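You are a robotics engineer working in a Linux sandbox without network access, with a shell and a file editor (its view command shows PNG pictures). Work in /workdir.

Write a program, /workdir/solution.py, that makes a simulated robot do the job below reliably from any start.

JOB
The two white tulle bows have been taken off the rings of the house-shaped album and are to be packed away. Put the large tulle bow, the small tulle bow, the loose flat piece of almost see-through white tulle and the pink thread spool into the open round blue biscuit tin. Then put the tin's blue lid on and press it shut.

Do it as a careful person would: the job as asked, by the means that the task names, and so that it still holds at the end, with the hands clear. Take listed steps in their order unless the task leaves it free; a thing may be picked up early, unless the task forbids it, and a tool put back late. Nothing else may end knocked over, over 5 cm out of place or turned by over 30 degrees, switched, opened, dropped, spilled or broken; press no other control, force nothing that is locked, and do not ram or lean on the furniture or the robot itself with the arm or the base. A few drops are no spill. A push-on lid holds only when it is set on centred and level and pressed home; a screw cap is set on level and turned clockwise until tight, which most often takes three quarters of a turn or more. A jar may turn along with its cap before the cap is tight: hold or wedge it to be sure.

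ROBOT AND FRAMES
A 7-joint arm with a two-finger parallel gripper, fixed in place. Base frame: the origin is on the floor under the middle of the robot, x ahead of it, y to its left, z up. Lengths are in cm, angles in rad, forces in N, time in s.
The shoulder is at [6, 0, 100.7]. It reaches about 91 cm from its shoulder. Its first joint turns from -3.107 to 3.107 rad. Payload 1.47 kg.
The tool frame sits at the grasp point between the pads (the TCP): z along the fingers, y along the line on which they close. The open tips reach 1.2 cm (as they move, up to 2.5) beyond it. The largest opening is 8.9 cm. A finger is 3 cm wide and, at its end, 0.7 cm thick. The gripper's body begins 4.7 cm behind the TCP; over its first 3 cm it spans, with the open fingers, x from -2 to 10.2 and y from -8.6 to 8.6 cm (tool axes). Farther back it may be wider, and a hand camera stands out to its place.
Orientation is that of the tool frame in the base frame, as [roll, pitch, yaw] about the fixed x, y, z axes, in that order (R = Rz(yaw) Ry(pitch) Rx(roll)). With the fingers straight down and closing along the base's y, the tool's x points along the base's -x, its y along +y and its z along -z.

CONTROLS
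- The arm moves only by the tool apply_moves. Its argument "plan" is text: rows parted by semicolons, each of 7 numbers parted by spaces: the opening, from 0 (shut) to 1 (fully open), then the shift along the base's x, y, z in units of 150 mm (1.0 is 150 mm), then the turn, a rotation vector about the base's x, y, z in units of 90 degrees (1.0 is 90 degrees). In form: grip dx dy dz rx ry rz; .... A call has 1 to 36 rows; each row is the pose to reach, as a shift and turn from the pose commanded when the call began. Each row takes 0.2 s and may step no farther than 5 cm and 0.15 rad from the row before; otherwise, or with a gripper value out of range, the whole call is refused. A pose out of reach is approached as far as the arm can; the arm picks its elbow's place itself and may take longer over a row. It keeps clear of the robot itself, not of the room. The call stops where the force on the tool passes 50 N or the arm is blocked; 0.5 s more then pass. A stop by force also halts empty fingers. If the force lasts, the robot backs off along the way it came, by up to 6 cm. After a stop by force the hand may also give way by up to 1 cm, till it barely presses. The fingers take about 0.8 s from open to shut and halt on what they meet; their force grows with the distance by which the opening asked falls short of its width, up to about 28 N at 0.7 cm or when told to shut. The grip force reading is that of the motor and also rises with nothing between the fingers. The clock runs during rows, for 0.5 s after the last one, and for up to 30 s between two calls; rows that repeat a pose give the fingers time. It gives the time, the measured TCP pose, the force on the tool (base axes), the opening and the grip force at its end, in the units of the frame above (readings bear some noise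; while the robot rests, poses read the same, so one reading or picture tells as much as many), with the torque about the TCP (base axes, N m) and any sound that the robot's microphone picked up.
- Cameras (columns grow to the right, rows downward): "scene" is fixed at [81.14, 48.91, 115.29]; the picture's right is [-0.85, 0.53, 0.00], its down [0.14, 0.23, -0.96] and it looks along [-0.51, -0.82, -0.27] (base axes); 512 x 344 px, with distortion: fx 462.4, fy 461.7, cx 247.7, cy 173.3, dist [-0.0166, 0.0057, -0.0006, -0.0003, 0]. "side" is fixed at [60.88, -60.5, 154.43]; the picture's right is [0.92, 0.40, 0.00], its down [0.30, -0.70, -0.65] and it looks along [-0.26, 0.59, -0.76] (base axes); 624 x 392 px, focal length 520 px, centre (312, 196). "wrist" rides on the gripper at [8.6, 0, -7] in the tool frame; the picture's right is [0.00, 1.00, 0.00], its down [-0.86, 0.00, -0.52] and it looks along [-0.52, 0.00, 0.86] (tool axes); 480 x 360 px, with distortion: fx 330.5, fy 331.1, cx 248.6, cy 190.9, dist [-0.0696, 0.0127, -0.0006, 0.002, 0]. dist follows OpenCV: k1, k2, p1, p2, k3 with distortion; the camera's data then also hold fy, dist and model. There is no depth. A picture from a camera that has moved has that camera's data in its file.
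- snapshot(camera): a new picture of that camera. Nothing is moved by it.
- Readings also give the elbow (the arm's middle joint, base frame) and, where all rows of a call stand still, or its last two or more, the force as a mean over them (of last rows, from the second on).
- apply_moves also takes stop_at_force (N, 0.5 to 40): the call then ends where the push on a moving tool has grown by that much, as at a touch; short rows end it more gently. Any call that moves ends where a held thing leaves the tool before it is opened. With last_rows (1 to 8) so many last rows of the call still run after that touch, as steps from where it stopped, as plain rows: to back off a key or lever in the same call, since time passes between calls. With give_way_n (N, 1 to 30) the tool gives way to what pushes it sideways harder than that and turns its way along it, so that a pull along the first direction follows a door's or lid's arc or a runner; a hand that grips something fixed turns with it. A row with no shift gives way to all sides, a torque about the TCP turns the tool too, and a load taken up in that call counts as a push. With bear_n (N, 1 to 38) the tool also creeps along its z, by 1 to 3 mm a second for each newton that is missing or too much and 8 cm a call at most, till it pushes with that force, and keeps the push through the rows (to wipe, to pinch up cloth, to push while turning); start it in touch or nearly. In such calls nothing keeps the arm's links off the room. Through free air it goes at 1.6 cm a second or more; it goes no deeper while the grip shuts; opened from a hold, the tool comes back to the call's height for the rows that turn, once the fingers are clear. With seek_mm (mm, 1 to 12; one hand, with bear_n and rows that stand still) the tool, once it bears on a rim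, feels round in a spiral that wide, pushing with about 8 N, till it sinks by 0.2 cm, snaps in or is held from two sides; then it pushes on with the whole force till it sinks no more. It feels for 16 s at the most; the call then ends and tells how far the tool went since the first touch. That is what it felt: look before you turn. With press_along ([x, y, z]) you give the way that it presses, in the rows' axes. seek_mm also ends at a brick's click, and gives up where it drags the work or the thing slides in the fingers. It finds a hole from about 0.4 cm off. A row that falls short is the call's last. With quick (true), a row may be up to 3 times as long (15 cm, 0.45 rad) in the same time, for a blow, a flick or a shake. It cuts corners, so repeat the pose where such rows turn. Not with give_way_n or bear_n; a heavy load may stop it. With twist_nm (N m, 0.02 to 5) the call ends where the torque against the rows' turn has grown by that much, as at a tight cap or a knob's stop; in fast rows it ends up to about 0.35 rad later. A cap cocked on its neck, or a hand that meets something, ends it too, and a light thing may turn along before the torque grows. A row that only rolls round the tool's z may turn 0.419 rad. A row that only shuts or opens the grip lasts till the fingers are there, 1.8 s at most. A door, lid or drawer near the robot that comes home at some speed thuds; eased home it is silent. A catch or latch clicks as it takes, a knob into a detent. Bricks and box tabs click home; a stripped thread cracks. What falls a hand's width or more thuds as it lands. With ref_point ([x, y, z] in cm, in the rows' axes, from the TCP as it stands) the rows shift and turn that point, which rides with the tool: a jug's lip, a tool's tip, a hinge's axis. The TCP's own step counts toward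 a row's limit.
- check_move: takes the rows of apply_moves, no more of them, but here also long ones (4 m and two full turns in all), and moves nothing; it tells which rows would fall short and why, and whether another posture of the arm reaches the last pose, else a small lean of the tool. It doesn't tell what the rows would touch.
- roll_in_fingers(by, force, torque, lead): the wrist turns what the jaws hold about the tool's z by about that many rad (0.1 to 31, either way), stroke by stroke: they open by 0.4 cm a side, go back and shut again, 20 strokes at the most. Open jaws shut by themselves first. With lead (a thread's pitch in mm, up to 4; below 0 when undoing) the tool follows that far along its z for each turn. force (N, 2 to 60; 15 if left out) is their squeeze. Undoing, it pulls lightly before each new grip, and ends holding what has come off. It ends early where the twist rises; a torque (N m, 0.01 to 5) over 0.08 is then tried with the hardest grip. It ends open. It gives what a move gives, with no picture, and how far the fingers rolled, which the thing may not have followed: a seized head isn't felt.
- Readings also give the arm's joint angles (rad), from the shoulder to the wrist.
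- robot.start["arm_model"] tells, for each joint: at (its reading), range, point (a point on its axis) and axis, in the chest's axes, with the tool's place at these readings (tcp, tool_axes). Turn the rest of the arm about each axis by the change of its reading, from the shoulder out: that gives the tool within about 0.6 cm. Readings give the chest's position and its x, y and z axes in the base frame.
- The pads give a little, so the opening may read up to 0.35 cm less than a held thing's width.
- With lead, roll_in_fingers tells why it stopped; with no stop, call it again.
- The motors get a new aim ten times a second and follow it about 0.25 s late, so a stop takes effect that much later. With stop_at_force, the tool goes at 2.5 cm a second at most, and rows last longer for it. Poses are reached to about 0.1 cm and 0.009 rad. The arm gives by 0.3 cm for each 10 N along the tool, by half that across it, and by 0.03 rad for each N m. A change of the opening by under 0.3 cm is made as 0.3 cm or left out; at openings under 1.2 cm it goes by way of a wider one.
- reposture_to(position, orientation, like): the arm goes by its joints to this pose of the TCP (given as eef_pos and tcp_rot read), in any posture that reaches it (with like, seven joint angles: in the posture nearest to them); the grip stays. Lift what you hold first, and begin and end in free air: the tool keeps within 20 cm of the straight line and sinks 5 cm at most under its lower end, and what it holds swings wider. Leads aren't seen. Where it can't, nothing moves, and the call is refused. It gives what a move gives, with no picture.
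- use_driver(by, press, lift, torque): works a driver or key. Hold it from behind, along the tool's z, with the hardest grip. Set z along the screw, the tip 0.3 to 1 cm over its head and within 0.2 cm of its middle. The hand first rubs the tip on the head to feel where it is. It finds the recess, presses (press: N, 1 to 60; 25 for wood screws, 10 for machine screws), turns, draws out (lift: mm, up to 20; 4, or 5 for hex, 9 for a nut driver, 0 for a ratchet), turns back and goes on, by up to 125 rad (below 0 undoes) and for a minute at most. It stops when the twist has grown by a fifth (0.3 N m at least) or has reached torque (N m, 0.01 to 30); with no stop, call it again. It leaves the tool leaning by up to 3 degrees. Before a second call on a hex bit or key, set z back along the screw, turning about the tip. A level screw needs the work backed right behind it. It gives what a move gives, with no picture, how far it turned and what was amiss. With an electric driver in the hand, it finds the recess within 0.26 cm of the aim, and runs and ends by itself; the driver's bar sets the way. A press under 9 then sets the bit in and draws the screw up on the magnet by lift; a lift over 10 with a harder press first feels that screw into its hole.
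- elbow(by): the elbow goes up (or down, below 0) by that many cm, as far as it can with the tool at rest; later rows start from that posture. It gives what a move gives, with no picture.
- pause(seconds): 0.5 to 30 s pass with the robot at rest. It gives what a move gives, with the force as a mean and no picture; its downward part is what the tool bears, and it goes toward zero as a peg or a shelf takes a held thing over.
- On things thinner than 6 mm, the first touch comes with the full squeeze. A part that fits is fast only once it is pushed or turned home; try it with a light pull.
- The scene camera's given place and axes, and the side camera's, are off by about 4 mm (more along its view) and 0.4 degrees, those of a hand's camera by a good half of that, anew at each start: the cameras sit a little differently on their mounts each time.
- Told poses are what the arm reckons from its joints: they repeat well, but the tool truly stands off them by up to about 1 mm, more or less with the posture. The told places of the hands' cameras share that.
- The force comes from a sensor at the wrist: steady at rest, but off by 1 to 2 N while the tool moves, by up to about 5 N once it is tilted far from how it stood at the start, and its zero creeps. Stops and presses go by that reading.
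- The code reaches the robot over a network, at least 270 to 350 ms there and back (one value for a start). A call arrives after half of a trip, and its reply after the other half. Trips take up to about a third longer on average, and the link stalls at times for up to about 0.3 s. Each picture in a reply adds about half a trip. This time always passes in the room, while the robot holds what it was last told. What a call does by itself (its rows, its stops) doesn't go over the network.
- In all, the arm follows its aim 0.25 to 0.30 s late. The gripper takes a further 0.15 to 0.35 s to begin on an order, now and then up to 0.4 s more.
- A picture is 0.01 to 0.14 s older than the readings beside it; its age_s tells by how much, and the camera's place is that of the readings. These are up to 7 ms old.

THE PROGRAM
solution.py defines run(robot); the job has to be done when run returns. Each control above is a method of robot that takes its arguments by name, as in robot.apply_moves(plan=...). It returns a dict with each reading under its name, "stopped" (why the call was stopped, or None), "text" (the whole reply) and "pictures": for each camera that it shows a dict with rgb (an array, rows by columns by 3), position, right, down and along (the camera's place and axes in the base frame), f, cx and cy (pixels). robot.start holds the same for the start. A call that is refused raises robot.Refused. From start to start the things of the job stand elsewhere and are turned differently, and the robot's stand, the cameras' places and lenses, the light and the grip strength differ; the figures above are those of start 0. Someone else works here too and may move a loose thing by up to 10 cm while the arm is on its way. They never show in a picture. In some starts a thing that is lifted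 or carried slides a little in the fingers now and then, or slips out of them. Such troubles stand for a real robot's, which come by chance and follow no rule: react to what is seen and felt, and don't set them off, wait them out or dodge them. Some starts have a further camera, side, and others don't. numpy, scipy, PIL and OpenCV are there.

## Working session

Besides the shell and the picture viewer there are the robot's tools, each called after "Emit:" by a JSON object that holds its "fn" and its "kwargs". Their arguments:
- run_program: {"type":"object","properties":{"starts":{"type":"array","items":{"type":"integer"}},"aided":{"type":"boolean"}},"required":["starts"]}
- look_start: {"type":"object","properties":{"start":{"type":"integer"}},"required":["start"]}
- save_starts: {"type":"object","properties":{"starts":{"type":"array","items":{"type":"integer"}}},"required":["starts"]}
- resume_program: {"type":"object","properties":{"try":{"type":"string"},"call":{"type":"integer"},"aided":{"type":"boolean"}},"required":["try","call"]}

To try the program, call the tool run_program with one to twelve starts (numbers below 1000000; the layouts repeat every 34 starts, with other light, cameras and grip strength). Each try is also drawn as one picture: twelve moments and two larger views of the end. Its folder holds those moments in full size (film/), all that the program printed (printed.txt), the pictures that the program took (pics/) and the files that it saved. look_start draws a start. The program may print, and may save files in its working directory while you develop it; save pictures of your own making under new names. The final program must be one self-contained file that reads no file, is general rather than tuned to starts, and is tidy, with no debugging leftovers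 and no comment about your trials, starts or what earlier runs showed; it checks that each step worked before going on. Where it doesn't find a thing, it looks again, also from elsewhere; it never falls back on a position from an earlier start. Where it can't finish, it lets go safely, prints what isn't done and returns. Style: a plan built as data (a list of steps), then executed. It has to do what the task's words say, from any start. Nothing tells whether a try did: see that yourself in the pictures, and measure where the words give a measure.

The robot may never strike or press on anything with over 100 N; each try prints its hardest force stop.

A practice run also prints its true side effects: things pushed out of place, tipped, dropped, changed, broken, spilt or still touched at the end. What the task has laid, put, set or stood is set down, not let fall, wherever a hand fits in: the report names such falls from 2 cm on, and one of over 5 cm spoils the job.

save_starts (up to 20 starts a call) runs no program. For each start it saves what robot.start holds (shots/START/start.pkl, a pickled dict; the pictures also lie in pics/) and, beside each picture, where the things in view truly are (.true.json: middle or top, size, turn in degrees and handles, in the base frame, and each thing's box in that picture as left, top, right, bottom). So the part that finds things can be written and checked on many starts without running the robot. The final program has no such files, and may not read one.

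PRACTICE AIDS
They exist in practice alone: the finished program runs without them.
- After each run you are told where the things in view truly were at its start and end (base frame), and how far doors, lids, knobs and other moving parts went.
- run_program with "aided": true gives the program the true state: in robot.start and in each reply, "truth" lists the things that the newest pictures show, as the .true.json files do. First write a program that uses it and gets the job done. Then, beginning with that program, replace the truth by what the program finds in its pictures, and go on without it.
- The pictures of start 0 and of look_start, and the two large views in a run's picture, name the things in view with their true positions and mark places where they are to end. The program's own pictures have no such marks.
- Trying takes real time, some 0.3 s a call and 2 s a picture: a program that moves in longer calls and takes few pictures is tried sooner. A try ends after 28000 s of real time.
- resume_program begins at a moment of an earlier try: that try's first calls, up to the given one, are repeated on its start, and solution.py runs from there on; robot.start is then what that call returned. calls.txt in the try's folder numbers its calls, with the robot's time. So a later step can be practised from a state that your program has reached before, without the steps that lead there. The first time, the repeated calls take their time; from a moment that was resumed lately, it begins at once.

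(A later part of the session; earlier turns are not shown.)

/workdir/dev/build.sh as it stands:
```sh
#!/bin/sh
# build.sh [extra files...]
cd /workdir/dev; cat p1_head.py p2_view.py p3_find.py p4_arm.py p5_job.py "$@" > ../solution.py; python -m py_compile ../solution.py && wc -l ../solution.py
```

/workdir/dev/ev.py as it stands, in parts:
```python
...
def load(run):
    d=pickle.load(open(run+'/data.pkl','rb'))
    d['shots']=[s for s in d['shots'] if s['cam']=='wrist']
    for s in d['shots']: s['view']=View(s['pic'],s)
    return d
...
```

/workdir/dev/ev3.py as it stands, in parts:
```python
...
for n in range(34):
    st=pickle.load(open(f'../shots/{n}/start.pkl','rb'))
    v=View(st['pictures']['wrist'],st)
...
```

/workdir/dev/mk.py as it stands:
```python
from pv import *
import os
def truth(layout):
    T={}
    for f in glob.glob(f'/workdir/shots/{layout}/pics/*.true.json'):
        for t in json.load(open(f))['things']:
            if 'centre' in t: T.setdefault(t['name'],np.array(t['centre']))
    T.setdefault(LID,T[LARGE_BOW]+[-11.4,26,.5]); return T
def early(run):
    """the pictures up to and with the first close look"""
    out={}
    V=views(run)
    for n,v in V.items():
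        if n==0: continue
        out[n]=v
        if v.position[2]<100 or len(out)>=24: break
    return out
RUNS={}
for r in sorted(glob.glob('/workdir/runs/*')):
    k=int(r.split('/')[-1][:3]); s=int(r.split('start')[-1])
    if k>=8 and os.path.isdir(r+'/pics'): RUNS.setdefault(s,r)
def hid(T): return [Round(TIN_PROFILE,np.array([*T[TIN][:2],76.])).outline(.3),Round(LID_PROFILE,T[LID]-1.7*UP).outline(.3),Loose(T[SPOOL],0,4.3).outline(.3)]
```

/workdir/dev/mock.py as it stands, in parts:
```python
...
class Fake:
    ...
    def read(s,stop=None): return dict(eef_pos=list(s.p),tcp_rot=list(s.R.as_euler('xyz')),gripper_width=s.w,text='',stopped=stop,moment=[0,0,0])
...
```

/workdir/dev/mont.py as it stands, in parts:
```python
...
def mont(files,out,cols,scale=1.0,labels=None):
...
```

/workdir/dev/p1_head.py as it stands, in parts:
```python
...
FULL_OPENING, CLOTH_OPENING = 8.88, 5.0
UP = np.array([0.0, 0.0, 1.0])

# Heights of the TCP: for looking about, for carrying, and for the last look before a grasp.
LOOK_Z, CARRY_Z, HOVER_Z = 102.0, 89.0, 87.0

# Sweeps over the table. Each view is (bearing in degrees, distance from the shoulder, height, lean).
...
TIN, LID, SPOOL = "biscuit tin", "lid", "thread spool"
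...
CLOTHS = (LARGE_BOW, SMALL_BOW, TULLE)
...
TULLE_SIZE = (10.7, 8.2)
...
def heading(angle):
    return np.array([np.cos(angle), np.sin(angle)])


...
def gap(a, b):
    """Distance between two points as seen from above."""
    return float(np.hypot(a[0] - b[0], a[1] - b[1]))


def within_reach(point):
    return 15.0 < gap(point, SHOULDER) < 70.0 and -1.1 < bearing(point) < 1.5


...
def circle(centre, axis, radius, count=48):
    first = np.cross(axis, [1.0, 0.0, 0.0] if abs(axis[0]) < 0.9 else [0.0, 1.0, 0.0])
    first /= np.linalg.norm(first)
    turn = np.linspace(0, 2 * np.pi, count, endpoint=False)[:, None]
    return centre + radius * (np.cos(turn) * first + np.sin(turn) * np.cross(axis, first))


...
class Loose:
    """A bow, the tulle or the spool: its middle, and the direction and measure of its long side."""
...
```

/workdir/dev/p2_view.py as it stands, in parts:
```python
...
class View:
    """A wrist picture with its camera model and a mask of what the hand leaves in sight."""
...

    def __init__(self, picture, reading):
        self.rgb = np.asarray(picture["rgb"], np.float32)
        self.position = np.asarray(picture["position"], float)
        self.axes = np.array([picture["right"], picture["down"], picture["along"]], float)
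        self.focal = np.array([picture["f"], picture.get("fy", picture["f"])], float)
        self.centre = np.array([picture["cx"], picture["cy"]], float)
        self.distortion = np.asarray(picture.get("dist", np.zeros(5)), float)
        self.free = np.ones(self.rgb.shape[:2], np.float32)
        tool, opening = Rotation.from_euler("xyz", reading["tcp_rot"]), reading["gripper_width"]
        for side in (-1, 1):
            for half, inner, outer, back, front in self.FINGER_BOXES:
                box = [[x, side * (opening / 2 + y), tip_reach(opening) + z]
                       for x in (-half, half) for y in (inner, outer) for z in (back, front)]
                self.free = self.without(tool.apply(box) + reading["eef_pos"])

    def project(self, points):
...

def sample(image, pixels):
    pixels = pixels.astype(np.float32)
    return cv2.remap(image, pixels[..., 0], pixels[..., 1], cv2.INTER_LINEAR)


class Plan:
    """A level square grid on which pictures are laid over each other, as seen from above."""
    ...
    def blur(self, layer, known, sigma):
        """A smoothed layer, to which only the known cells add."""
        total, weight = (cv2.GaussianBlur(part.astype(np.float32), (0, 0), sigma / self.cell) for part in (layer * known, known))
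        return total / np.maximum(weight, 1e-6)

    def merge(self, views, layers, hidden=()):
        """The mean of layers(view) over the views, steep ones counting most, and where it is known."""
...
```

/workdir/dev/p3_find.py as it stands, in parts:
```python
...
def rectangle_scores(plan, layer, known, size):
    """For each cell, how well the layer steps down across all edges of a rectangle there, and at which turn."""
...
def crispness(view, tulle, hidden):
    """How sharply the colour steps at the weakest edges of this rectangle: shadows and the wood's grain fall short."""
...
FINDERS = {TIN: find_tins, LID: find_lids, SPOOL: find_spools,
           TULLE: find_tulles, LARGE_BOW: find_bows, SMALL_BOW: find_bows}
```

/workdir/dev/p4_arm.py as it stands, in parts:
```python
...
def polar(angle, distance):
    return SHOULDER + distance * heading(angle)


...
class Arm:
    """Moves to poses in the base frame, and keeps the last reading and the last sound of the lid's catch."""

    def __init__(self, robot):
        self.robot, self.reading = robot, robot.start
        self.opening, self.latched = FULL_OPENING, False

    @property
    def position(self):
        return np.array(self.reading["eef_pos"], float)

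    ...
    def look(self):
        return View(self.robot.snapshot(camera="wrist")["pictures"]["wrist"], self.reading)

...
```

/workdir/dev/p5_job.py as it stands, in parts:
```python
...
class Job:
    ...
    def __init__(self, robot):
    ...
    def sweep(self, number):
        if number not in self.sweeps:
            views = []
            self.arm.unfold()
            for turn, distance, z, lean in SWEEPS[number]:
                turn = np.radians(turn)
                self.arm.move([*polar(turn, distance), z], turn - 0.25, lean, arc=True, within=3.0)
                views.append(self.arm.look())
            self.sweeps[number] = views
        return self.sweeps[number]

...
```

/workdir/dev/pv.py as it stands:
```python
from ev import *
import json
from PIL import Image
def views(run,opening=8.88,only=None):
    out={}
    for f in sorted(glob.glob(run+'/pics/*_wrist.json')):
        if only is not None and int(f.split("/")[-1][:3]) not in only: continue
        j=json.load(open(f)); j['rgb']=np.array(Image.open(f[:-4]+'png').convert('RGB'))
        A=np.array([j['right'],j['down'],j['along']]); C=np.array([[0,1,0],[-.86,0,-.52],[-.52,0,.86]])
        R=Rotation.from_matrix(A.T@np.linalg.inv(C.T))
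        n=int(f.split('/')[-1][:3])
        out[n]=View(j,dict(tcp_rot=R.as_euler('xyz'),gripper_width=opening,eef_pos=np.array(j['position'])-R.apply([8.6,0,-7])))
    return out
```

Emit:
{"fn": "run_program", "kwargs": {"starts": [119,102,125,126,127,128], "aided": false}}

```text
start 119: the program ran to its end; ended at 251 s after 135 calls; force stops 0; side effects: none; picture: runs/018_start119/film.png
truly, at the start (base frame, cm): tulle piece middle [40.4, -5.3, 76.3], its own corners [[35.8, 0.1, 76.0], [36.6, -10.6, 76.0], [44.8, -10.6, 76.0], [44.0, 0.1, 76.0]], 100% lying open; biscuit tin middle [29.4, 10.5, 78.5], turned 67.0 degrees; thread spool middle [19.9, 42.1, 78.1], turned 79.0 degrees; large tulle bow middle [51.4, 7.0, 77.2], its own corners [[53.1, 1.4, 77.7], [49.1, 7.9, 76.4], [54.1, 10.5, 77.3], [52.6, 12.7, 78.1]], 49% lying open; small tulle bow middle [56.0, 23.9, 76.7], its own corners [[57.9, 25.8, 79.1], [58.2, 23.7, 78.8], [57.6, 21.4, 78.4], [57.3, 27.0, 78.7]], 35% lying open; lid middle [40.0, 33.0, 77.7], turned -90.0 degrees; card tag middle [71.3, 20.6, 76.1], turned -86.0 degrees; window frame middle [50.4, 50.5, 76.1], turned -93.0 degrees; card tag middle [70.8, 13.0, 76.1], turned -92.0 degrees
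truly, at the end (base frame, cm): tulle piece middle [28.7, 10.0, 77.6], its own corners [[26.1, 15.9, 76.4], [24.1, 7.6, 79.5], [32.0, 6.0, 80.6], [33.5, 12.2, 76.9]], 79% lying open; biscuit tin middle [29.4, 10.5, 78.5], turned 67.0 degrees; thread spool middle [28.3, 13.5, 78.6], turned 33.0 degrees; large tulle bow middle [30.9, 6.7, 77.3], its own corners [[28.3, 5.4, 80.9], [31.4, 8.8, 76.4], [34.2, 7.2, 78.8], [34.1, 8.1, 80.4]], 38% lying open; small tulle bow middle [25.5, 7.3, 78.8], its own corners [[27.6, 8.2, 76.8], [27.7, 7.6, 77.7], [27.9, 6.6, 78.3], [27.2, 7.8, 76.4]], 17% lying open; lid middle [29.4, 10.5, 81.3], turned -111.0 degrees
truly, parts that move: album cover turns from 0 (shut) to 255 (open) degrees: 24.8 at the start, 24.8 to 24.8 on the way, 24.8 at the end; striped album page turns from 0 (shut) to 255 (open) degrees: 9.2 at the start, 9.2 to 9.2 on the way, 9.2 at the end; flowered album page turns from 0 (shut) to 255 (open) degrees: 9.6 at the start, 9.6 to 9.6 on the way, 9.6 at the end; dotted album page turns from 0 (shut) to 255 (open) degrees: 2.8 at the start, 2.8 to 2.8 on the way, 2.8 at the end; small tulle bow knot turns from 0 (shut) to 188 (open) degrees: 0 at the start, 0 to 0 on the way, 0 at the end; large tulle bow knot turns from 0 (shut) to 188 (open) degrees: 0 at the start, 0 to 0 on the way, 0 at the end
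Done: both bows, the tulle and the spool are in the tin, and its lid is pressed shut.

start 102: the program ran to its end; ended at 274 s after 153 calls; force stops 0; side effects: none; picture: runs/018_start102/film.png
truly, at the start (base frame, cm): tulle piece middle [35.5, -28.8, 76.3], its own corners [[36.0, -21.6, 76.0], [29.0, -29.9, 76.0], [34.8, -35.7, 76.0], [41.8, -27.5, 76.0]], 100% lying open; biscuit tin middle [44.6, -9.8, 78.5], turned 61.0 degrees; thread spool middle [27.3, -10.6, 78.1], turned -47.0 degrees; large tulle bow middle [51.9, -27.8, 77.2], its own corners [[49.2, -33.0, 77.7], [50.9, -25.6, 76.4], [56.3, -27.3, 77.3], [56.8, -24.7, 78.1]], 49% lying open; small tulle bow middle [67.1, -19.2, 76.7], its own corners [[69.8, -19.2, 79.1], [68.5, -20.8, 78.8], [66.5, -22.0, 78.4], [70.2, -17.9, 78.7]], 35% lying open; lid middle [62.2, -1.4, 77.7], turned -135.0 degrees
truly, at the end (base frame, cm): tulle piece middle [45.2, -9.5, 78.1], its own corners [[48.2, -4.4, 78.1], [40.6, -6.9, 80.4], [44.1, -14.2, 81.0], [49.7, -12.4, 77.3]], 78% lying open; biscuit tin middle [44.7, -9.8, 78.5], turned 61.0 degrees; thread spool middle [45.5, -6.6, 78.6], turned -36.0 degrees; large tulle bow middle [42.1, -8.3, 77.0], its own corners [[39.5, -10.6, 80.9], [43.5, -6.4, 76.4], [45.6, -9.9, 76.9], [47.2, -10.0, 77.2]], 47% lying open; small tulle bow middle [48.2, -12.8, 77.8], its own corners [[47.2, -13.7, 80.3], [46.2, -13.9, 79.8], [45.5, -14.5, 79.0], [49.5, -11.0, 80.7]], 26% lying open; lid middle [44.7, -9.8, 81.3], turned -149.0 degrees
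truly, parts that move: large tulle bow knot turns from 0 (shut) to 188 (open) degrees: 0 at the start, 0 to 0 on the way, 0 at the end; album cover turns from 0 (shut) to 255 (open) degrees: 24.8 at the start, 24.8 to 24.8 on the way, 24.8 at the end; striped album page turns from 0 (shut) to 255 (open) degrees: 9.2 at the start, 9.2 to 9.2 on the way, 9.2 at the end; flowered album page turns from 0 (shut) to 255 (open) degrees: 9.6 at the start, 9.6 to 9.6 on the way, 9.6 at the end; dotted album page turns from 0 (shut) to 255 (open) degrees: 2.8 at the start, 2.8 to 2.8 on the way, 2.8 at the end; desk lamp head turns from 0 (shut) to 50 (open) degrees: 0 at the start, 0 to 0 on the way, 0 at the end
Done: both bows, the tulle and the spool are in the tin, and its lid is pressed shut.

start 125: the program ran to its end; ended at 715 s after 403 calls; force stops 0; side effects: none; picture: runs/018_start125/film.png
truly, at the start (base frame, cm): tulle piece middle [40.4, 4.7, 76.3], its own corners [[35.8, 10.1, 76.0], [36.6, -0.6, 76.0], [44.8, -0.6, 76.0], [44.0, 10.1, 76.0]], 100% lying open; biscuit tin middle [31.9, 22.2, 78.5], turned 5.0 degrees; thread spool middle [43.0, 22.8, 78.1], turned -43.0 degrees; large tulle bow middle [51.4, 17.0, 77.2], its own corners [[53.1, 11.4, 77.7], [49.1, 17.9, 76.4], [54.1, 20.5, 77.3], [52.6, 22.7, 78.1]], 49% lying open; small tulle bow middle [56.0, 33.8, 76.7], its own corners [[57.9, 35.8, 79.1], [58.2, 33.7, 78.8], [57.6, 31.4, 78.4], [57.3, 37.0, 78.7]], 35% lying open; album cover middle [57.9, -17.0, 86.0], turned to 24.8 degrees (shut 0.0, open 255.0); card tag middle [61.6, -12.6, 82.5], turned -100.0 degrees; striped album page middle [61.0, -17.0, 84.7], turned to 9.2 degrees (shut 0.0, open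 255.0); flowered album page middle [61.5, -17.5, 85.0], turned to 9.6 degrees (shut 0.0, open 255.0); dotted album page middle [63.3, -17.7, 85.0], turned to 2.8 degrees (shut 0.0, open 255.0); mini album middle [63.1, -17.8, 86.6], turned -90.0 degrees; card tag middle [71.2, 15.5, 76.1], turned -87.0 degrees; card tag middle [70.8, 23.0, 76.1], turned -92.0 degrees; glue bottle middle [81.7, 7.7, 85.5], turned -77.0 degrees
truly, at the end (base frame, cm): tulle piece middle [40.4, 4.7, 76.3], its own corners [[35.8, 10.1, 76.0], [36.6, -0.6, 76.0], [44.8, -0.6, 76.0], [44.0, 10.1, 76.0]], 100% lying open; biscuit tin middle [31.9, 22.2, 78.5], turned 5.0 degrees; thread spool middle [43.0, 22.8, 78.1], turned -43.0 degrees; large tulle bow middle [51.4, 17.0, 77.2], its own corners [[53.1, 11.4, 77.7], [49.1, 17.9, 76.4], [54.1, 20.5, 77.3], [52.6, 22.7, 78.1]], 49% lying open; small tulle bow middle [56.0, 33.8, 76.7], its own corners [[57.9, 35.8, 79.1], [58.2, 33.7, 78.8], [57.6, 31.4, 78.4], [57.3, 37.0, 78.7]], 35% lying open; large tulle bow knot middle [60.3, -13.0, 95.4], turned to 0.0 degrees (shut 0.0, open 188.0); album cover middle [57.9, -17.0, 86.0], turned to 24.8 degrees (shut 0.0, open 255.0); card tag middle [61.6, -12.6, 82.5], turned -100.0 degrees; striped album page middle [61.0, -17.0, 84.7], turned to 9.2 degrees (shut 0.0, open 255.0); flowered album page middle [61.5, -17.5, 85.0], turned to 9.6 degrees (shut 0.0, open 255.0); lid middle [40.0, 43.0, 77.7], turned -90.0 degrees
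truly, parts that move: album cover turns from 0 (shut) to 255 (open) degrees: 24.8 at the start, 24.8 to 24.8 on the way, 24.8 at the end; striped album page turns from 0 (shut) to 255 (open) degrees: 9.2 at the start, 9.2 to 9.2 on the way, 9.2 at the end; flowered album page turns from 0 (shut) to 255 (open) degrees: 9.6 at the start, 9.6 to 9.6 on the way, 9.6 at the end; dotted album page turns from 0 (shut) to 255 (open) degrees: 2.8 at the start, 2.8 to 2.8 on the way, 2.8 at the end; small tulle bow knot turns from 0 (shut) to 188 (open) degrees: 0 at the start, 0 to 0 on the way, 0 at the end; large tulle bow knot turns from 0 (shut) to 188 (open) degrees: 0 at the start, 0 to 0 on the way, 0 at the end; desk lamp head turns from 0 (shut) to 50 (open) degrees: 0 at the start, 0 to 0 on the way, 0 at the end; lens lid turns from 0 (shut) to 115 (open) degrees: -0 at the start, -0 to -0 on the way, -0 at the end
Setback (find the things): the tulle piece is not to be seen
Setback (find the things): the tulle piece is not to be seen
Setback (find the things): the tulle piece is not to be seen
Setback (find the things): the tulle piece is not to be seen
Setback (find the things): the tulle piece is not to be seen
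Setback (find the things): the tulle piece is not to be seen
Not done: find the things; put the large tulle bow into the tin; put the small tulle bow into the tin; put the tulle piece into the tin; put the thread spool into the tin; put the lid on; press the lid shut; take the hand clear.

start 126: the program ran to its end; ended at 252 s after 135 calls; force stops 0; side effects: none; picture: runs/018_start126/film.png
truly, at the start (base frame, cm): tulle piece middle [40.4, -0.3, 76.3], its own corners [[35.8, 5.1, 76.0], [36.6, -5.6, 76.0], [44.8, -5.6, 76.0], [44.0, 5.1, 76.0]], 100% lying open; biscuit tin middle [41.5, 19.8, 78.5], turned -160.0 degrees; thread spool middle [28.5, 18.2, 78.1], turned -83.0 degrees; large tulle bow middle [51.4, 12.0, 77.2], its own corners [[53.1, 6.4, 77.7], [49.1, 12.9, 76.4], [54.1, 15.5, 77.3], [52.6, 17.7, 78.1]], 49% lying open; small tulle bow middle [56.0, 28.8, 76.7], its own corners [[57.9, 30.8, 79.1], [58.2, 28.7, 78.8], [57.6, 26.4, 78.4], [57.3, 32.0, 78.7]], 35% lying open; lid middle [40.0, 38.0, 77.7], turned -90.0 degrees
truly, at the end (base frame, cm): tulle piece middle [42.4, 20.1, 77.9], its own corners [[41.3, 26.1, 77.9], [36.6, 18.9, 78.0], [42.7, 13.7, 79.2], [47.2, 21.5, 80.7]], 90% lying open; biscuit tin middle [41.5, 19.8, 78.5], turned -160.0 degrees; thread spool middle [39.7, 22.8, 78.6], turned -99.0 degrees; large tulle bow middle [44.4, 16.9, 77.3], its own corners [[40.6, 14.6, 79.7], [46.1, 18.8, 76.9], [46.0, 15.7, 79.9], [44.9, 16.8, 81.1]], 37% lying open; small tulle bow middle [44.9, 22.3, 77.6], its own corners [[44.7, 19.0, 77.6], [45.5, 19.4, 77.6], [45.0, 19.2, 77.1], [46.9, 22.4, 81.0]], 30% lying open; lid middle [41.5, 19.8, 81.3], turned -110.0 degrees; card tag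 middle [70.8, 18.0, 76.1], turned -92.0 degrees; card tag middle [71.3, 25.6, 76.1], turned -86.0 degrees; card tag middle [71.2, 10.5, 76.1], turned -87.0 degrees; desk lamp head middle [82.8, 20.7, 114.1], turned to 0.0 degrees (shut 0.0, open 50.0); window frame middle [50.4, 55.5, 76.1], turned -93.0 degrees
truly, parts that move: desk lamp head turns from 0 (shut) to 50 (open) degrees: 0 at the start, 0 to 0 on the way, 0 at the end; album cover turns from 0 (shut) to 255 (open) degrees: 24.8 at the start, 24.8 to 24.8 on the way, 24.8 at the end; flowered album page turns from 0 (shut) to 255 (open) degrees: 9.6 at the start, 9.6 to 9.6 on the way, 9.6 at the end; dotted album page turns from 0 (shut) to 255 (open) degrees: 2.8 at the start, 2.8 to 2.8 on the way, 2.8 at the end; large tulle bow knot turns from 0 (shut) to 188 (open) degrees: 0 at the start, 0 to 0 on the way, 0 at the end; striped album page turns from 0 (shut) to 255 (open) degrees: 9.2 at the start, 9.2 to 9.2 on the way, 9.2 at the end; punch lever turns from 0 (shut) to 32 (open) degrees: -0 at the start, -0 to -0 on the way, -0 at the end
Done: both bows, the tulle and the spool are in the tin, and its lid is pressed shut.

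start 127: the program ran to its end; ended at 244 s after 136 calls; force stops 0; side effects: none; picture: runs/018_start127/film.png
truly, at the start (base frame, cm): tulle piece middle [40.4, -0.3, 76.3], its own corners [[35.8, 5.1, 76.0], [36.6, -5.6, 76.0], [44.8, -5.6, 76.0], [44.0, 5.1, 76.0]], 100% lying open; biscuit tin middle [27.0, 16.9, 78.5], turned -13.0 degrees; thread spool middle [26.8, 36.7, 78.1], turned 52.0 degrees; large tulle bow middle [51.4, 12.0, 77.2], its own corners [[53.1, 6.4, 77.7], [49.1, 12.9, 76.4], [54.1, 15.5, 77.3], [52.6, 17.7, 78.1]], 49% lying open; small tulle bow middle [56.0, 28.8, 76.7], its own corners [[57.9, 30.8, 79.1], [58.2, 28.7, 78.8], [57.6, 26.4, 78.4], [57.3, 32.0, 78.7]], 35% lying open; lid middle [40.0, 38.0, 77.7], turned -90.0 degrees
truly, at the end (base frame, cm): tulle piece middle [28.5, 17.6, 78.3], its own corners [[25.8, 23.1, 78.1], [23.9, 14.0, 78.1], [31.6, 12.5, 80.0], [32.2, 20.3, 81.0]], 81% lying open; biscuit tin middle [27.0, 16.9, 78.5], turned -13.0 degrees; thread spool middle [24.9, 19.5, 78.6], turned 29.0 degrees; large tulle bow middle [28.7, 14.0, 77.0], its own corners [[26.2, 11.4, 80.7], [29.9, 15.7, 76.4], [32.4, 15.2, 77.8], [32.8, 16.5, 79.0]], 44% lying open; small tulle bow middle [28.5, 21.3, 77.3], its own corners [[28.7, 18.3, 76.9], [27.8, 18.7, 76.8], [29.0, 18.6, 76.6], [30.7, 20.9, 80.4]], 30% lying open; lid middle [27.0, 16.9, 81.3], turned -101.0 degrees
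truly, parts that move: album cover turns from 0 (shut) to 255 (open) degrees: 24.8 at the start, 24.8 to 24.8 on the way, 24.8 at the end; striped album page turns from 0 (shut) to 255 (open) degrees: 9.2 at the start, 9.2 to 9.2 on the way, 9.2 at the end; flowered album page turns from 0 (shut) to 255 (open) degrees: 9.6 at the start, 9.6 to 9.6 on the way, 9.6 at the end; dotted album page turns from 0 (shut) to 255 (open) degrees: 2.8 at the start, 2.8 to 2.8 on the way, 2.8 at the end; large tulle bow knot turns from 0 (shut) to 188 (open) degrees: 0 at the start, 0 to 0 on the way, 0 at the end
Done: both bows, the tulle and the spool are in the tin, and its lid is pressed shut.

start 128: the program ran to its end; ended at 258 s after 135 calls; force stops 0; side effects: none; picture: runs/018_start128/film.png
truly, at the start (base frame, cm): tulle piece middle [40.4, -0.3, 76.3], its own corners [[35.8, 5.1, 76.0], [36.6, -5.6, 76.0], [44.8, -5.6, 76.0], [44.0, 5.1, 76.0]], 100% lying open; biscuit tin middle [25.2, 6.9, 78.5], turned 22.0 degrees; thread spool middle [31.7, 51.1, 78.1], turned -153.0 degrees; large tulle bow middle [51.4, 12.0, 77.2], its own corners [[53.1, 6.4, 77.7], [49.1, 12.9, 76.4], [54.1, 15.5, 77.3], [52.6, 17.7, 78.1]], 49% lying open; small tulle bow middle [56.0, 28.8, 76.7], its own corners [[57.9, 30.8, 79.1], [58.2, 28.7, 78.8], [57.6, 26.4, 78.4], [57.3, 32.0, 78.7]], 35% lying open; lid middle [40.0, 38.0, 77.7], turned -90.0 degrees; desk lamp head middle [82.8, 20.7, 114.1], turned to 0.0 degrees (shut 0.0, open 50.0); window frame middle [50.4, 55.5, 76.1], turned -93.0 degrees; card tag middle [71.3, 25.6, 76.1], turned -86.0 degrees; card tag middle [70.8, 18.0, 76.1], turned -92.0 degrees; window backing middle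 [61.2, 55.5, 76.1], turned -88.0 degrees
truly, at the end (base frame, cm): tulle piece middle [25.8, 7.1, 77.9], its own corners [[27.1, 13.2, 78.6], [19.7, 7.0, 76.8], [25.0, 1.1, 79.0], [30.7, 6.4, 80.4]], 88% lying open; biscuit tin middle [25.2, 7.0, 78.5], turned 22.0 degrees; thread spool middle [23.9, 10.0, 78.6], turned 162.0 degrees; large tulle bow middle [24.5, 4.3, 76.9], its own corners [[20.0, 3.5, 79.6], [26.5, 5.7, 76.4], [27.3, 2.0, 77.9], [27.9, 2.4, 79.7]], 49% lying open; small tulle bow middle [28.5, 10.2, 77.5], its own corners [[29.0, 7.2, 77.9], [26.9, 8.2, 76.8], [28.1, 7.6, 76.9], [29.9, 7.6, 79.4]], 24% lying open; lid middle [25.2, 7.0, 81.2], turned -120.0 degrees
truly, parts that move: desk lamp head turns from 0 (shut) to 50 (open) degrees: 0 at the start, 0 to 0 on the way, 0 at the end; album cover turns from 0 (shut) to 255 (open) degrees: 24.8 at the start, 24.8 to 24.8 on the way, 24.8 at the end; flowered album page turns from 0 (shut) to 255 (open) degrees: 9.6 at the start, 9.6 to 9.6 on the way, 9.6 at the end; dotted album page turns from 0 (shut) to 255 (open) degrees: 2.8 at the start, 2.8 to 2.8 on the way, 2.8 at the end; large tulle bow knot turns from 0 (shut) to 188 (open) degrees: 0 at the start, 0 to 0 on the way, 0 at the end; striped album page turns from 0 (shut) to 255 (open) degrees: 9.2 at the start, 9.2 to 9.2 on the way, 9.2 at the end; glue gun switch turns from -12 (shut) to 12 (open) degrees: -12 at the start, -12 to -12 on the way, -12 at the end
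Done: both bows, the tulle and the spool are in the tin, and its lid is pressed shut.
```

```bash
cd /workdir/dev; cat > t22.py <<'E'
from mk import *
V=views('/workdir/runs/018_start125',only=range(1,75))
T0=truth(125%34); p=np.array([40.4,4.7,76.2]); T=Loose(p,np.pi/2,10.7); H=hid(T0)
def stats(vs):
    plan=Plan(p,13,76.2,.33); (cool,bright,red),known=plan.merge(vs,lambda v:[v.coolness,v.brightness,v.redness],H); cool=cool-plan.blur(cool,known,4.0)
    sc,tu=rectangle_scores(plan,cool,known,TULLE_SIZE); c=sc.shape[0]//2
    offset=(plan.points-T.at)[...,:2]
    depth=np.minimum(*(e/2-np.abs(offset@heading(T.angle+u)) for e,u in zip(TULLE_SIZE,(0,np.pi/2))))
    near=known&(depth>-2); inside,around=near&(depth>1.2),near&(depth<-.5)
    grain=np.abs(plan.blur(bright,known,.2)-plan.blur(bright,known,.5)); marks=bright-plan.blur(bright,known,1.5)
    return 'rect %.3f'%sc[c-2:c+3,c-2:c+3].max()+' l/m %.3f %.3f'%tuple(np.percentile(cool[inside],[15,85])-np.median(cool[around]))+' shade %.2f red %.3f %.3f grain %.2f crisp %.3f'%(np.percentile(marks[near],3),np.percentile(red[inside],30),np.percentile(red[around],40),np.median(grain[inside])/np.median(grain[around]),max(crispness(v,T,H) for v in vs)),np.clip(cool*800+128,0,255).astype(np.uint8)*known
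ims=[];lab=[]
for n,v in V.items():
    px=v.project(p)
    if sample(v.free,px[None,None])[0,0]>0:
        print(n,v.position.round(0),px.round(0),stats([v])[0])
        if len(ims)<7:
            im=v.rgb[...,::-1].astype(np.uint8).copy(); cv2.circle(im,tuple(px.astype(int)),90,(0,255,0),1); ims.append(im); lab.append(n)
s,im=stats(list(V.values())[:10]); print('sweep',s); ims.append(cv2.resize(im,(360,360))); lab.append('sweep')
mont(ims,'m.png',4,0.8,lab)
E
python t22.py
```

```text
7 [ 26.  23. 116.] [ 62. 191.] rect 0.087 l/m 0.082 0.106 shade -0.10 red -0.014 0.037 grain 0.65 crisp 0.081
9 [ 35.  11. 116.] [193. 218.] rect 0.080 l/m 0.071 0.092 shade -0.09 red -0.015 0.023 grain 0.62 crisp 0.078
12 [ 37.  -4. 116.] [326. 175.] rect 0.075 l/m 0.069 0.089 shade -0.09 red -0.022 0.017 grain 0.68 crisp 0.070
14 [ 31. -18. 116.] [423.  80.] rect 0.070 l/m 0.055 0.076 shade -0.09 red -0.028 0.014 grain 0.72 crisp 0.060
21 [ 39.  13. 113.] [166.  38.] rect 0.066 l/m 0.047 0.081 shade -0.08 red -0.014 0.013 grain 0.88 crisp 0.056
23 [ 29.  27. 113.] [ 1. 13.] rect -1.000 l/m 0.053 0.088 shade -0.07 red -0.010 0.019 grain 0.70 crisp 0.000
29 [ 22.  30. 109.] [183. 256.] rect 0.091 l/m 0.086 0.109 shade -0.10 red -0.018 0.026 grain 0.66 crisp 0.072
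34 [ 30.  21. 109.] [76. 86.] rect 0.089 l/m 0.088 0.109 shade -0.10 red -0.014 0.028 grain 0.60 crisp 0.092
46 [ 26.  19. 113.] [ 85. 187.] rect 0.092 l/m 0.081 0.106 shade -0.10 red -0.015 0.038 grain 0.54 crisp 0.081
49 [ 32.   9. 113.] [215. 201.] rect 0.080 l/m 0.071 0.097 shade -0.09 red -0.018 0.021 grain 0.65 crisp 0.075
51 [ 33.  -3. 112.] [343. 154.] rect 0.072 l/m 0.064 0.087 shade -0.08 red -0.024 0.018 grain 0.69 crisp 0.069
53 [ 29. -15. 113.] [446.  55.] rect 0.078 l/m 0.035 0.068 shade -0.09 red -0.030 0.007 grain 0.76 crisp 0.063
sweep rect 0.078 l/m 0.073 0.087 shade -0.08 red -0.017 0.021 grain 0.61 crisp 0.081
```

View /workdir/dev/m.png

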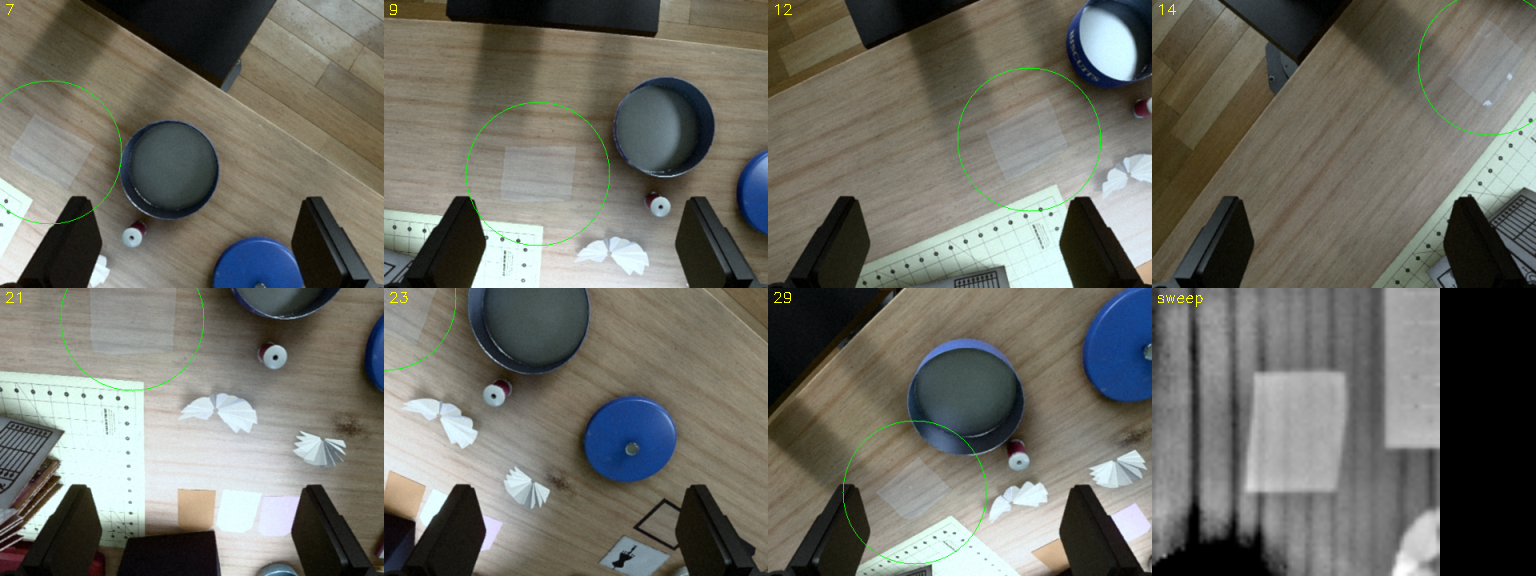

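Emit:
{"fn": "save_starts", "kwargs": {"starts": [300,301,302,303,304,305,306,307,308,309,310,311,312,313,314,315,316,317,318,319]}}

```text
shots/300: start.pkl, pics/000_scene.true.json, pics/000_wrist.true.json, pics/000_side.true.json
shots/301: start.pkl, pics/000_scene.true.json, pics/000_wrist.true.json, pics/000_side.true.json
shots/302: start.pkl, pics/000_scene.true.json, pics/000_wrist.true.json, pics/000_side.true.json
shots/303: start.pkl, pics/000_scene.true.json, pics/000_wrist.true.json, pics/000_side.true.json
shots/304: start.pkl, pics/000_scene.true.json, pics/000_wrist.true.json, pics/000_side.true.json
shots/305: start.pkl, pics/000_scene.true.json, pics/000_wrist.true.json, pics/000_side.true.json
shots/306: start.pkl, pics/000_scene.true.json, pics/000_wrist.true.json, pics/000_side.true.json
shots/307: start.pkl, pics/000_scene.true.json, pics/000_wrist.true.json, pics/000_side.true.json
shots/308: start.pkl, pics/000_scene.true.json, pics/000_wrist.true.json, pics/000_side.true.json
shots/309: start.pkl, pics/000_scene.true.json, pics/000_wrist.true.json, pics/000_side.true.json
shots/310: start.pkl, pics/000_scene.true.json, pics/000_wrist.true.json, pics/000_side.true.json
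shots/311: start.pkl, pics/000_scene.true.json, pics/000_wrist.true.json, pics/000_side.true.json
shots/312: start.pkl, pics/000_scene.true.json, pics/000_wrist.true.json, pics/000_side.true.json
shots/313: start.pkl, pics/000_scene.true.json, pics/000_wrist.true.json, pics/000_side.true.json
shots/314: start.pkl, pics/000_scene.true.json, pics/000_wrist.true.json, pics/000_side.true.json
shots/315: start.pkl, pics/000_scene.true.json, pics/000_wrist.true.json, pics/000_side.true.json
shots/316: start.pkl, pics/000_scene.true.json, pics/000_wrist.true.json, pics/000_side.true.json
shots/317: start.pkl, pics/000_scene.true.json, pics/000_wrist.true.json, pics/000_side.true.json
shots/318: start.pkl, pics/000_scene.true.json, pics/000_wrist.true.json, pics/000_side.true.json
shots/319: start.pkl, pics/000_scene.true.json, pics/000_wrist.true.json, pics/000_side.true.json
```

Emit:
{"fn": "save_starts", "kwargs": {"starts": [320,321,322,323,324,325,326,327,328,329,330,331,332,333,334,335,336,337,338,339]}}

```text
shots/320: start.pkl, pics/000_scene.true.json, pics/000_wrist.true.json, pics/000_side.true.json
shots/321: start.pkl, pics/000_scene.true.json, pics/000_wrist.true.json, pics/000_side.true.json
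shots/322: start.pkl, pics/000_scene.true.json, pics/000_wrist.true.json, pics/000_side.true.json
shots/323: start.pkl, pics/000_scene.true.json, pics/000_wrist.true.json, pics/000_side.true.json
shots/324: start.pkl, pics/000_scene.true.json, pics/000_wrist.true.json, pics/000_side.true.json
shots/325: start.pkl, pics/000_scene.true.json, pics/000_wrist.true.json, pics/000_side.true.json
shots/326: start.pkl, pics/000_scene.true.json, pics/000_wrist.true.json, pics/000_side.true.json
shots/327: start.pkl, pics/000_scene.true.json, pics/000_wrist.true.json, pics/000_side.true.json
shots/328: start.pkl, pics/000_scene.true.json, pics/000_wrist.true.json, pics/000_side.true.json
shots/329: start.pkl, pics/000_scene.true.json, pics/000_wrist.true.json, pics/000_side.true.json
shots/330: start.pkl, pics/000_scene.true.json, pics/000_wrist.true.json, pics/000_side.true.json
shots/331: start.pkl, pics/000_scene.true.json, pics/000_wrist.true.json, pics/000_side.true.json
shots/332: start.pkl, pics/000_scene.true.json, pics/000_wrist.true.json, pics/000_side.true.json
shots/333: start.pkl, pics/000_scene.true.json, pics/000_wrist.true.json, pics/000_side.true.json
shots/334: start.pkl, pics/000_scene.true.json, pics/000_wrist.true.json, pics/000_side.true.json
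shots/335: start.pkl, pics/000_scene.true.json, pics/000_wrist.true.json, pics/000_side.true.json
shots/336: start.pkl, pics/000_scene.true.json, pics/000_wrist.true.json, pics/000_side.true.json
shots/337: start.pkl, pics/000_scene.true.json, pics/000_wrist.true.json, pics/000_side.true.json
shots/338: start.pkl, pics/000_scene.true.json, pics/000_wrist.true.json, pics/000_side.true.json
shots/339: start.pkl, pics/000_scene.true.json, pics/000_wrist.true.json, pics/000_side.true.json
```

Emit:
{"fn": "save_starts", "kwargs": {"starts": [340,341,342,343,344,345,346,347,348,349,350,351,352,353,354,355,356,357,358,359]}}

```text
shots/340: start.pkl, pics/000_scene.true.json, pics/000_wrist.true.json, pics/000_side.true.json
shots/341: start.pkl, pics/000_scene.true.json, pics/000_wrist.true.json, pics/000_side.true.json
shots/342: start.pkl, pics/000_scene.true.json, pics/000_wrist.true.json, pics/000_side.true.json
shots/343: start.pkl, pics/000_scene.true.json, pics/000_wrist.true.json, pics/000_side.true.json
shots/344: start.pkl, pics/000_scene.true.json, pics/000_wrist.true.json, pics/000_side.true.json
shots/345: start.pkl, pics/000_scene.true.json, pics/000_wrist.true.json, pics/000_side.true.json
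shots/346: start.pkl, pics/000_scene.true.json, pics/000_wrist.true.json, pics/000_side.true.json
shots/347: start.pkl, pics/000_scene.true.json, pics/000_wrist.true.json, pics/000_side.true.json
shots/348: start.pkl, pics/000_scene.true.json, pics/000_wrist.true.json, pics/000_side.true.json
shots/349: start.pkl, pics/000_scene.true.json, pics/000_wrist.true.json, pics/000_side.true.json
shots/350: start.pkl, pics/000_scene.true.json, pics/000_wrist.true.json, pics/000_side.true.json
shots/351: start.pkl, pics/000_scene.true.json, pics/000_wrist.true.json, pics/000_side.true.json
shots/352: start.pkl, pics/000_scene.true.json, pics/000_wrist.true.json, pics/000_side.true.json
shots/353: start.pkl, pics/000_scene.true.json, pics/000_wrist.true.json, pics/000_side.true.json
shots/354: start.pkl, pics/000_scene.true.json, pics/000_wrist.true.json, pics/000_side.true.json
shots/355: start.pkl, pics/000_scene.true.json, pics/000_wrist.true.json, pics/000_side.true.json
shots/356: start.pkl, pics/000_scene.true.json, pics/000_wrist.true.json, pics/000_side.true.json
shots/357: start.pkl, pics/000_scene.true.json, pics/000_wrist.true.json, pics/000_side.true.json
shots/358: start.pkl, pics/000_scene.true.json, pics/000_wrist.true.json, pics/000_side.true.json
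shots/359: start.pkl, pics/000_scene.true.json, pics/000_wrist.true.json, pics/000_side.true.json
```

Emit:
{"fn": "save_starts", "kwargs": {"starts": [360,361,362,363,364,365,366,367,368,369,370,371,372,373,374,375,376,377,378,379]}}

```text
shots/360: start.pkl, pics/000_scene.true.json, pics/000_wrist.true.json, pics/000_side.true.json
shots/361: start.pkl, pics/000_scene.true.json, pics/000_wrist.true.json, pics/000_side.true.json
shots/362: start.pkl, pics/000_scene.true.json, pics/000_wrist.true.json, pics/000_side.true.json
shots/363: start.pkl, pics/000_scene.true.json, pics/000_wrist.true.json, pics/000_side.true.json
shots/364: start.pkl, pics/000_scene.true.json, pics/000_wrist.true.json, pics/000_side.true.json
shots/365: start.pkl, pics/000_scene.true.json, pics/000_wrist.true.json, pics/000_side.true.json
shots/366: start.pkl, pics/000_scene.true.json, pics/000_wrist.true.json, pics/000_side.true.json
shots/367: start.pkl, pics/000_scene.true.json, pics/000_wrist.true.json, pics/000_side.true.json
shots/368: start.pkl, pics/000_scene.true.json, pics/000_wrist.true.json, pics/000_side.true.json
shots/369: start.pkl, pics/000_scene.true.json, pics/000_wrist.true.json, pics/000_side.true.json
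shots/370: start.pkl, pics/000_scene.true.json, pics/000_wrist.true.json, pics/000_side.true.json
shots/371: start.pkl, pics/000_scene.true.json, pics/000_wrist.true.json, pics/000_side.true.json
shots/372: start.pkl, pics/000_scene.true.json, pics/000_wrist.true.json, pics/000_side.true.json
shots/373: start.pkl, pics/000_scene.true.json, pics/000_wrist.true.json, pics/000_side.true.json
shots/374: start.pkl, pics/000_scene.true.json, pics/000_wrist.true.json, pics/000_side.true.json
shots/375: start.pkl, pics/000_scene.true.json, pics/000_wrist.true.json, pics/000_side.true.json
shots/376: start.pkl, pics/000_scene.true.json, pics/000_wrist.true.json, pics/000_side.true.json
shots/377: start.pkl, pics/000_scene.true.json, pics/000_wrist.true.json, pics/000_side.true.json
shots/378: start.pkl, pics/000_scene.true.json, pics/000_wrist.true.json, pics/000_side.true.json
shots/379: start.pkl, pics/000_scene.true.json, pics/000_wrist.true.json, pics/000_side.true.json
```

```bash
cd /workdir/dev; cat > t23.py <<'E'
from mk import *
def wood(vs):
    return np.array([np.median(np.concatenate([getattr(v,a)[v.free>0] for v in vs])) for a in ('coolness','redness','brightness')])
out=[]
for s,run in RUNS.items():
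    ns=sorted(int(f.split('/')[-1][:3]) for f in glob.glob(run+'/pics/*_wrist.json'))[:11]
    V=list(views(run,only=ns).values())
    out.append((s,*wood(V[1:]),*wood(V[3:4]),*wood(V[:1])))
O=np.array(out); print('sweep cool/red/bright',np.percentile(O[:,1:4],[0,5,50,95,100],axis=0).T)
print('one view - sweep',np.percentile(O[:,4:7]-O[:,1:4],[0,50,100],axis=0).T); print('start view - sweep',np.percentile(O[:,7:10]-O[:,1:4],[0,50,100],axis=0).T)
print(O[np.argsort(O[:,2])][[0,1,2,-3,-2,-1],:4])
S=[];ims={}
for d in glob.glob('/workdir/shots/*'):
    st=pickle.load(open(d+'/start.pkl','rb')); v=View(st['pictures']['wrist'],st); s=int(d.split('/')[-1]); S.append((s,*wood([v]))); ims[s]=v.rgb[::2,::2,::-1].astype(np.uint8)
S=np.array(S); print(len(S),np.percentile(S[:,1:],[0,2,10,50,90,98,100],axis=0).T)
pick=[int(S[i,0]) for k in (1,2,3) for i in np.argsort(S[:,k])[[0,1,2,-3,-2,-1]]]
print(S[[list(S[:,0]).index(p) for p in pick]].round(2).tolist())
mont([ims[p] for p in pick],'m.png',6,1.0,pick)
E
python t23.py
```

```text
sweep cool/red/bright [[-0.55 -0.52 -0.41 -0.32 -0.17]
 [ 0.04  0.17  0.22  0.27  0.29]
 [ 4.67  4.76  4.91  5.11  5.2 ]]
one view - sweep [[-0.04 -0.    0.02]
 [-0.01  0.    0.01]
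 [-0.19 -0.06  0.05]]
start view - sweep [[-0.06  0.03  0.17]
 [-0.07 -0.01  0.02]
 [-0.25 -0.08  0.24]]
[[125.    -0.17   0.04   4.77]
 [119.    -0.34   0.16   4.81]
 [ 12.    -0.27   0.17   4.84]
 [  0.    -0.55   0.27   4.92]
 [127.    -0.48   0.27   4.84]
 [136.    -0.53   0.29   4.83]]
114 [[-0.58 -0.53 -0.49 -0.39 -0.29 -0.24 -0.22]
 [ 0.14  0.14  0.16  0.21  0.25  0.27  0.29]
 [ 4.47  4.52  4.67  4.84  5.07  5.19  5.21]]
[[0.0, -0.58, 0.29, 4.82], [1.0, -0.54, 0.25, 4.71], [340.0, -0.53, 0.27, 4.93], [366.0, -0.24, 0.14, 5.0], [12.0, -0.23, 0.16, 4.89], [316.0, -0.22, 0.14, 5.21], [331.0, -0.29, 0.14, 5.2], [366.0, -0.24, 0.14, 5.0], [316.0, -0.22, 0.14, 5.21], [340.0, -0.53, 0.27, 4.93], [0.0, -0.58, 0.29, 4.82], [369.0, -0.5, 0.29, 4.53], [8.0, -0.43, 0.2, 4.47], [25.0, -0.36, 0.19, 4.48], [351.0, -0.52, 0.25, 4.52], [331.0, -0.29, 0.14, 5.2], [316.0, -0.22, 0.14, 5.21], [10.0, -0.32, 0.16, 5.21]]
```

View /workdir/dev/m.png

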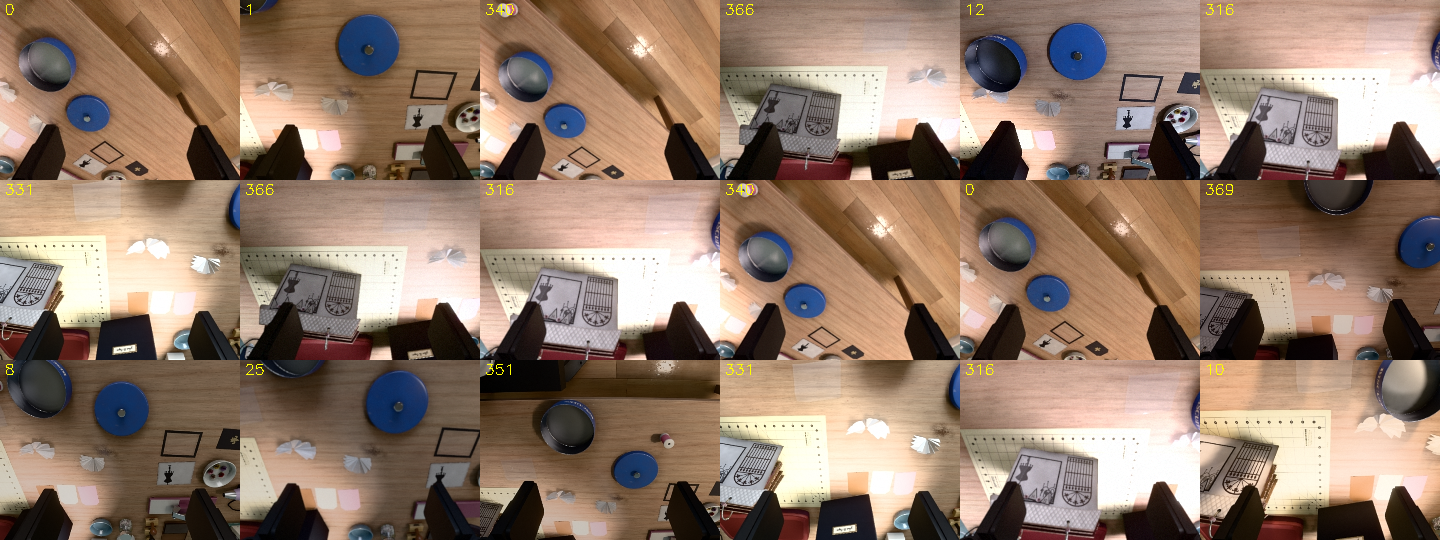

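```bash
cd /workdir/dev; python - <<'E'
def rep(a,b):
    global s
    assert s.count(a)==1,a
    s=s.replace(a,b)
s=open('p1_head.py').read()
rep("UP = np.array([0.0, 0.0, 1.0])\n","UP = np.array([0.0, 0.0, 1.0])\n\n# The colour of the table's wood in plain light: bounds on the logs of red over green and of blue over red.\nWOOD_REDNESS, WOOD_COOLNESS = (0.19, 0.26), (-0.50, -0.35)\n")
open('p1_head.py','w').write(s)
s=open('p2_view.py').read()
rep("def __init__(self, picture, reading):\n        self.rgb = np.asarray(picture[\"rgb\"], np.float32)\n","def __init__(self, picture, reading, gains=1.0):\n        self.rgb = (np.asarray(picture[\"rgb\"]) * gains).astype(np.float32)\n")
rep("def sample(image, pixels):",'''def balance_colours(views):
    """Take a strong colour cast out of fresh pictures that mostly show the table; gives the gains applied."""
    red, green, blue = np.log(np.vstack([view.rgb[view.free > 0][::16] for view in views]) + 4).T
    redness, coolness = np.median(red - green), np.median(blue - red)
    redder, cooler = np.clip(redness, *WOOD_REDNESS) - redness, np.clip(coolness, *WOOD_COOLNESS) - coolness
    gains = np.exp([redder, 0.0, redder + cooler])
    for view in views:
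        view.rgb *= gains
    return gains


def sample(image, pixels):''')
open('p2_view.py','w').write(s)
s=open('p4_arm.py').read()
rep('''"""Moves to poses in the base frame, and keeps the last reading and the last sound of the lid's catch."""''','''"""Moves to poses in the base frame; keeps the last reading, the lid's last sound and the camera's colour gains."""''')
rep("        self.opening, self.latched = FULL_OPENING, False\n","        self.opening, self.latched, self.gains = FULL_OPENING, False, 1.0\n")
rep('["wrist"], self.reading)','["wrist"], self.reading, self.gains)')
open('p4_arm.py','w').write(s)
s=open('p5_job.py').read()
rep("            self.sweeps[number] = views\n","            self.arm.gains *= balance_colours(views)\n            self.sweeps[number] = views\n")
open('p5_job.py','w').write(s)
E
./build.sh; cat > t24.py <<'E'
from mk import *
from multiprocessing import Pool
CASTS=[(1,1,1),(.8,1,1.05),(1.15,1,.8),(1.1,.9,1.15),(.92,1.08,.85)]
def work(a):
    s,run,cast,dim=a; T=truth(s%34); H=hid(T)
    ns=sorted(int(f.split('/')[-1][:3]) for f in glob.glob(run+'/pics/*_wrist.json'))[1:17]
    V=list(views(run,only=ns).values())
    for v in V: v.rgb=np.clip(v.rgb*np.array(cast,np.float32)*dim,0,255)
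    g=balance_colours(V[:10])
    for v in V[10:]: v.rgb*=g
    bad=[]
    for name,f in FINDERS.items():
        h=H if name in CLOTHS else H[:1] if name==SPOOL else ()
        R=[t for t in f(V[:10],polar(.3,25),68,h) if within_reach(t.at)]
        k=[i for i,t in enumerate(R) if gap(t.at,T[name])<2]
        if not k: bad.append(name+' missing')
        elif k[0]>(1 if 'bow' in name else 0): bad.append(f'{name} rank {k[0]}')
        v=min(V[10:],key=lambda v:np.linalg.norm(v.project(T[name])-[248,150]))
        if np.linalg.norm(v.project(T[name])-[248,150])<60 and not [t for t in f([v],T[name],3.5,h) if gap(t.at,T[name])<2]: bad.append(name+' unconfirmed')
    return s,cast,dim,g.round(2).tolist(),bad
if __name__=='__main__':
    J=[(s,r,CASTS[0],1) for s,r in RUNS.items()]+[(s,RUNS[s],c,1) for s in (103,110,117,121,124) for c in CASTS[1:]]+[(s,RUNS[s],CASTS[0],.55) for s in (103,110,117,121,124)]
    with Pool(2) as p: R=p.map(work,J,1)
    print(len(R),'sets;',sum(r[3]!=[1,1,1] for r in R[:len(RUNS)]),'of',len(RUNS),'real ones corrected')
    for r in R:
        if r[4] or r[0]==125: print(r)
E
time OMP_NUM_THREADS=1 python t24.py
```

```text
1119 ../solution.py
80 sets; 18 of 55 real ones corrected
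(12, (1, 1, 1), 1, [1.02, 1.0, 0.94], ['small tulle bow rank 2'])
(34, (1, 1, 1), 1, [1.01, 1.0, 1.01], ['large tulle bow rank 4'])
(102, (1, 1, 1), 1, [1.0, 1.0, 1.0], ['large tulle bow missing', 'small tulle bow unconfirmed'])
(104, (1, 1, 1), 1, [1.0, 1.0, 1.0], ['biscuit tin missing'])
(170, (1, 1, 1), 1, [1.01, 1.0, 1.0], ['large tulle bow rank 2'])
(204, (1, 1, 1), 1, [1.0, 1.0, 1.0], ['tulle piece rank 1'])
(115, (1, 1, 1), 1, [1.0, 1.0, 1.0], ['large tulle bow rank 2'])
(125, (1, 1, 1), 1, [1.16, 1.0, 0.97], [])
(117, (1.1, 0.9, 1.15), 1, [0.86, 1.0, 0.86], ['large tulle bow missing'])
real	2m59.012s
user	5m46.492s
sys	0m4.039s
```

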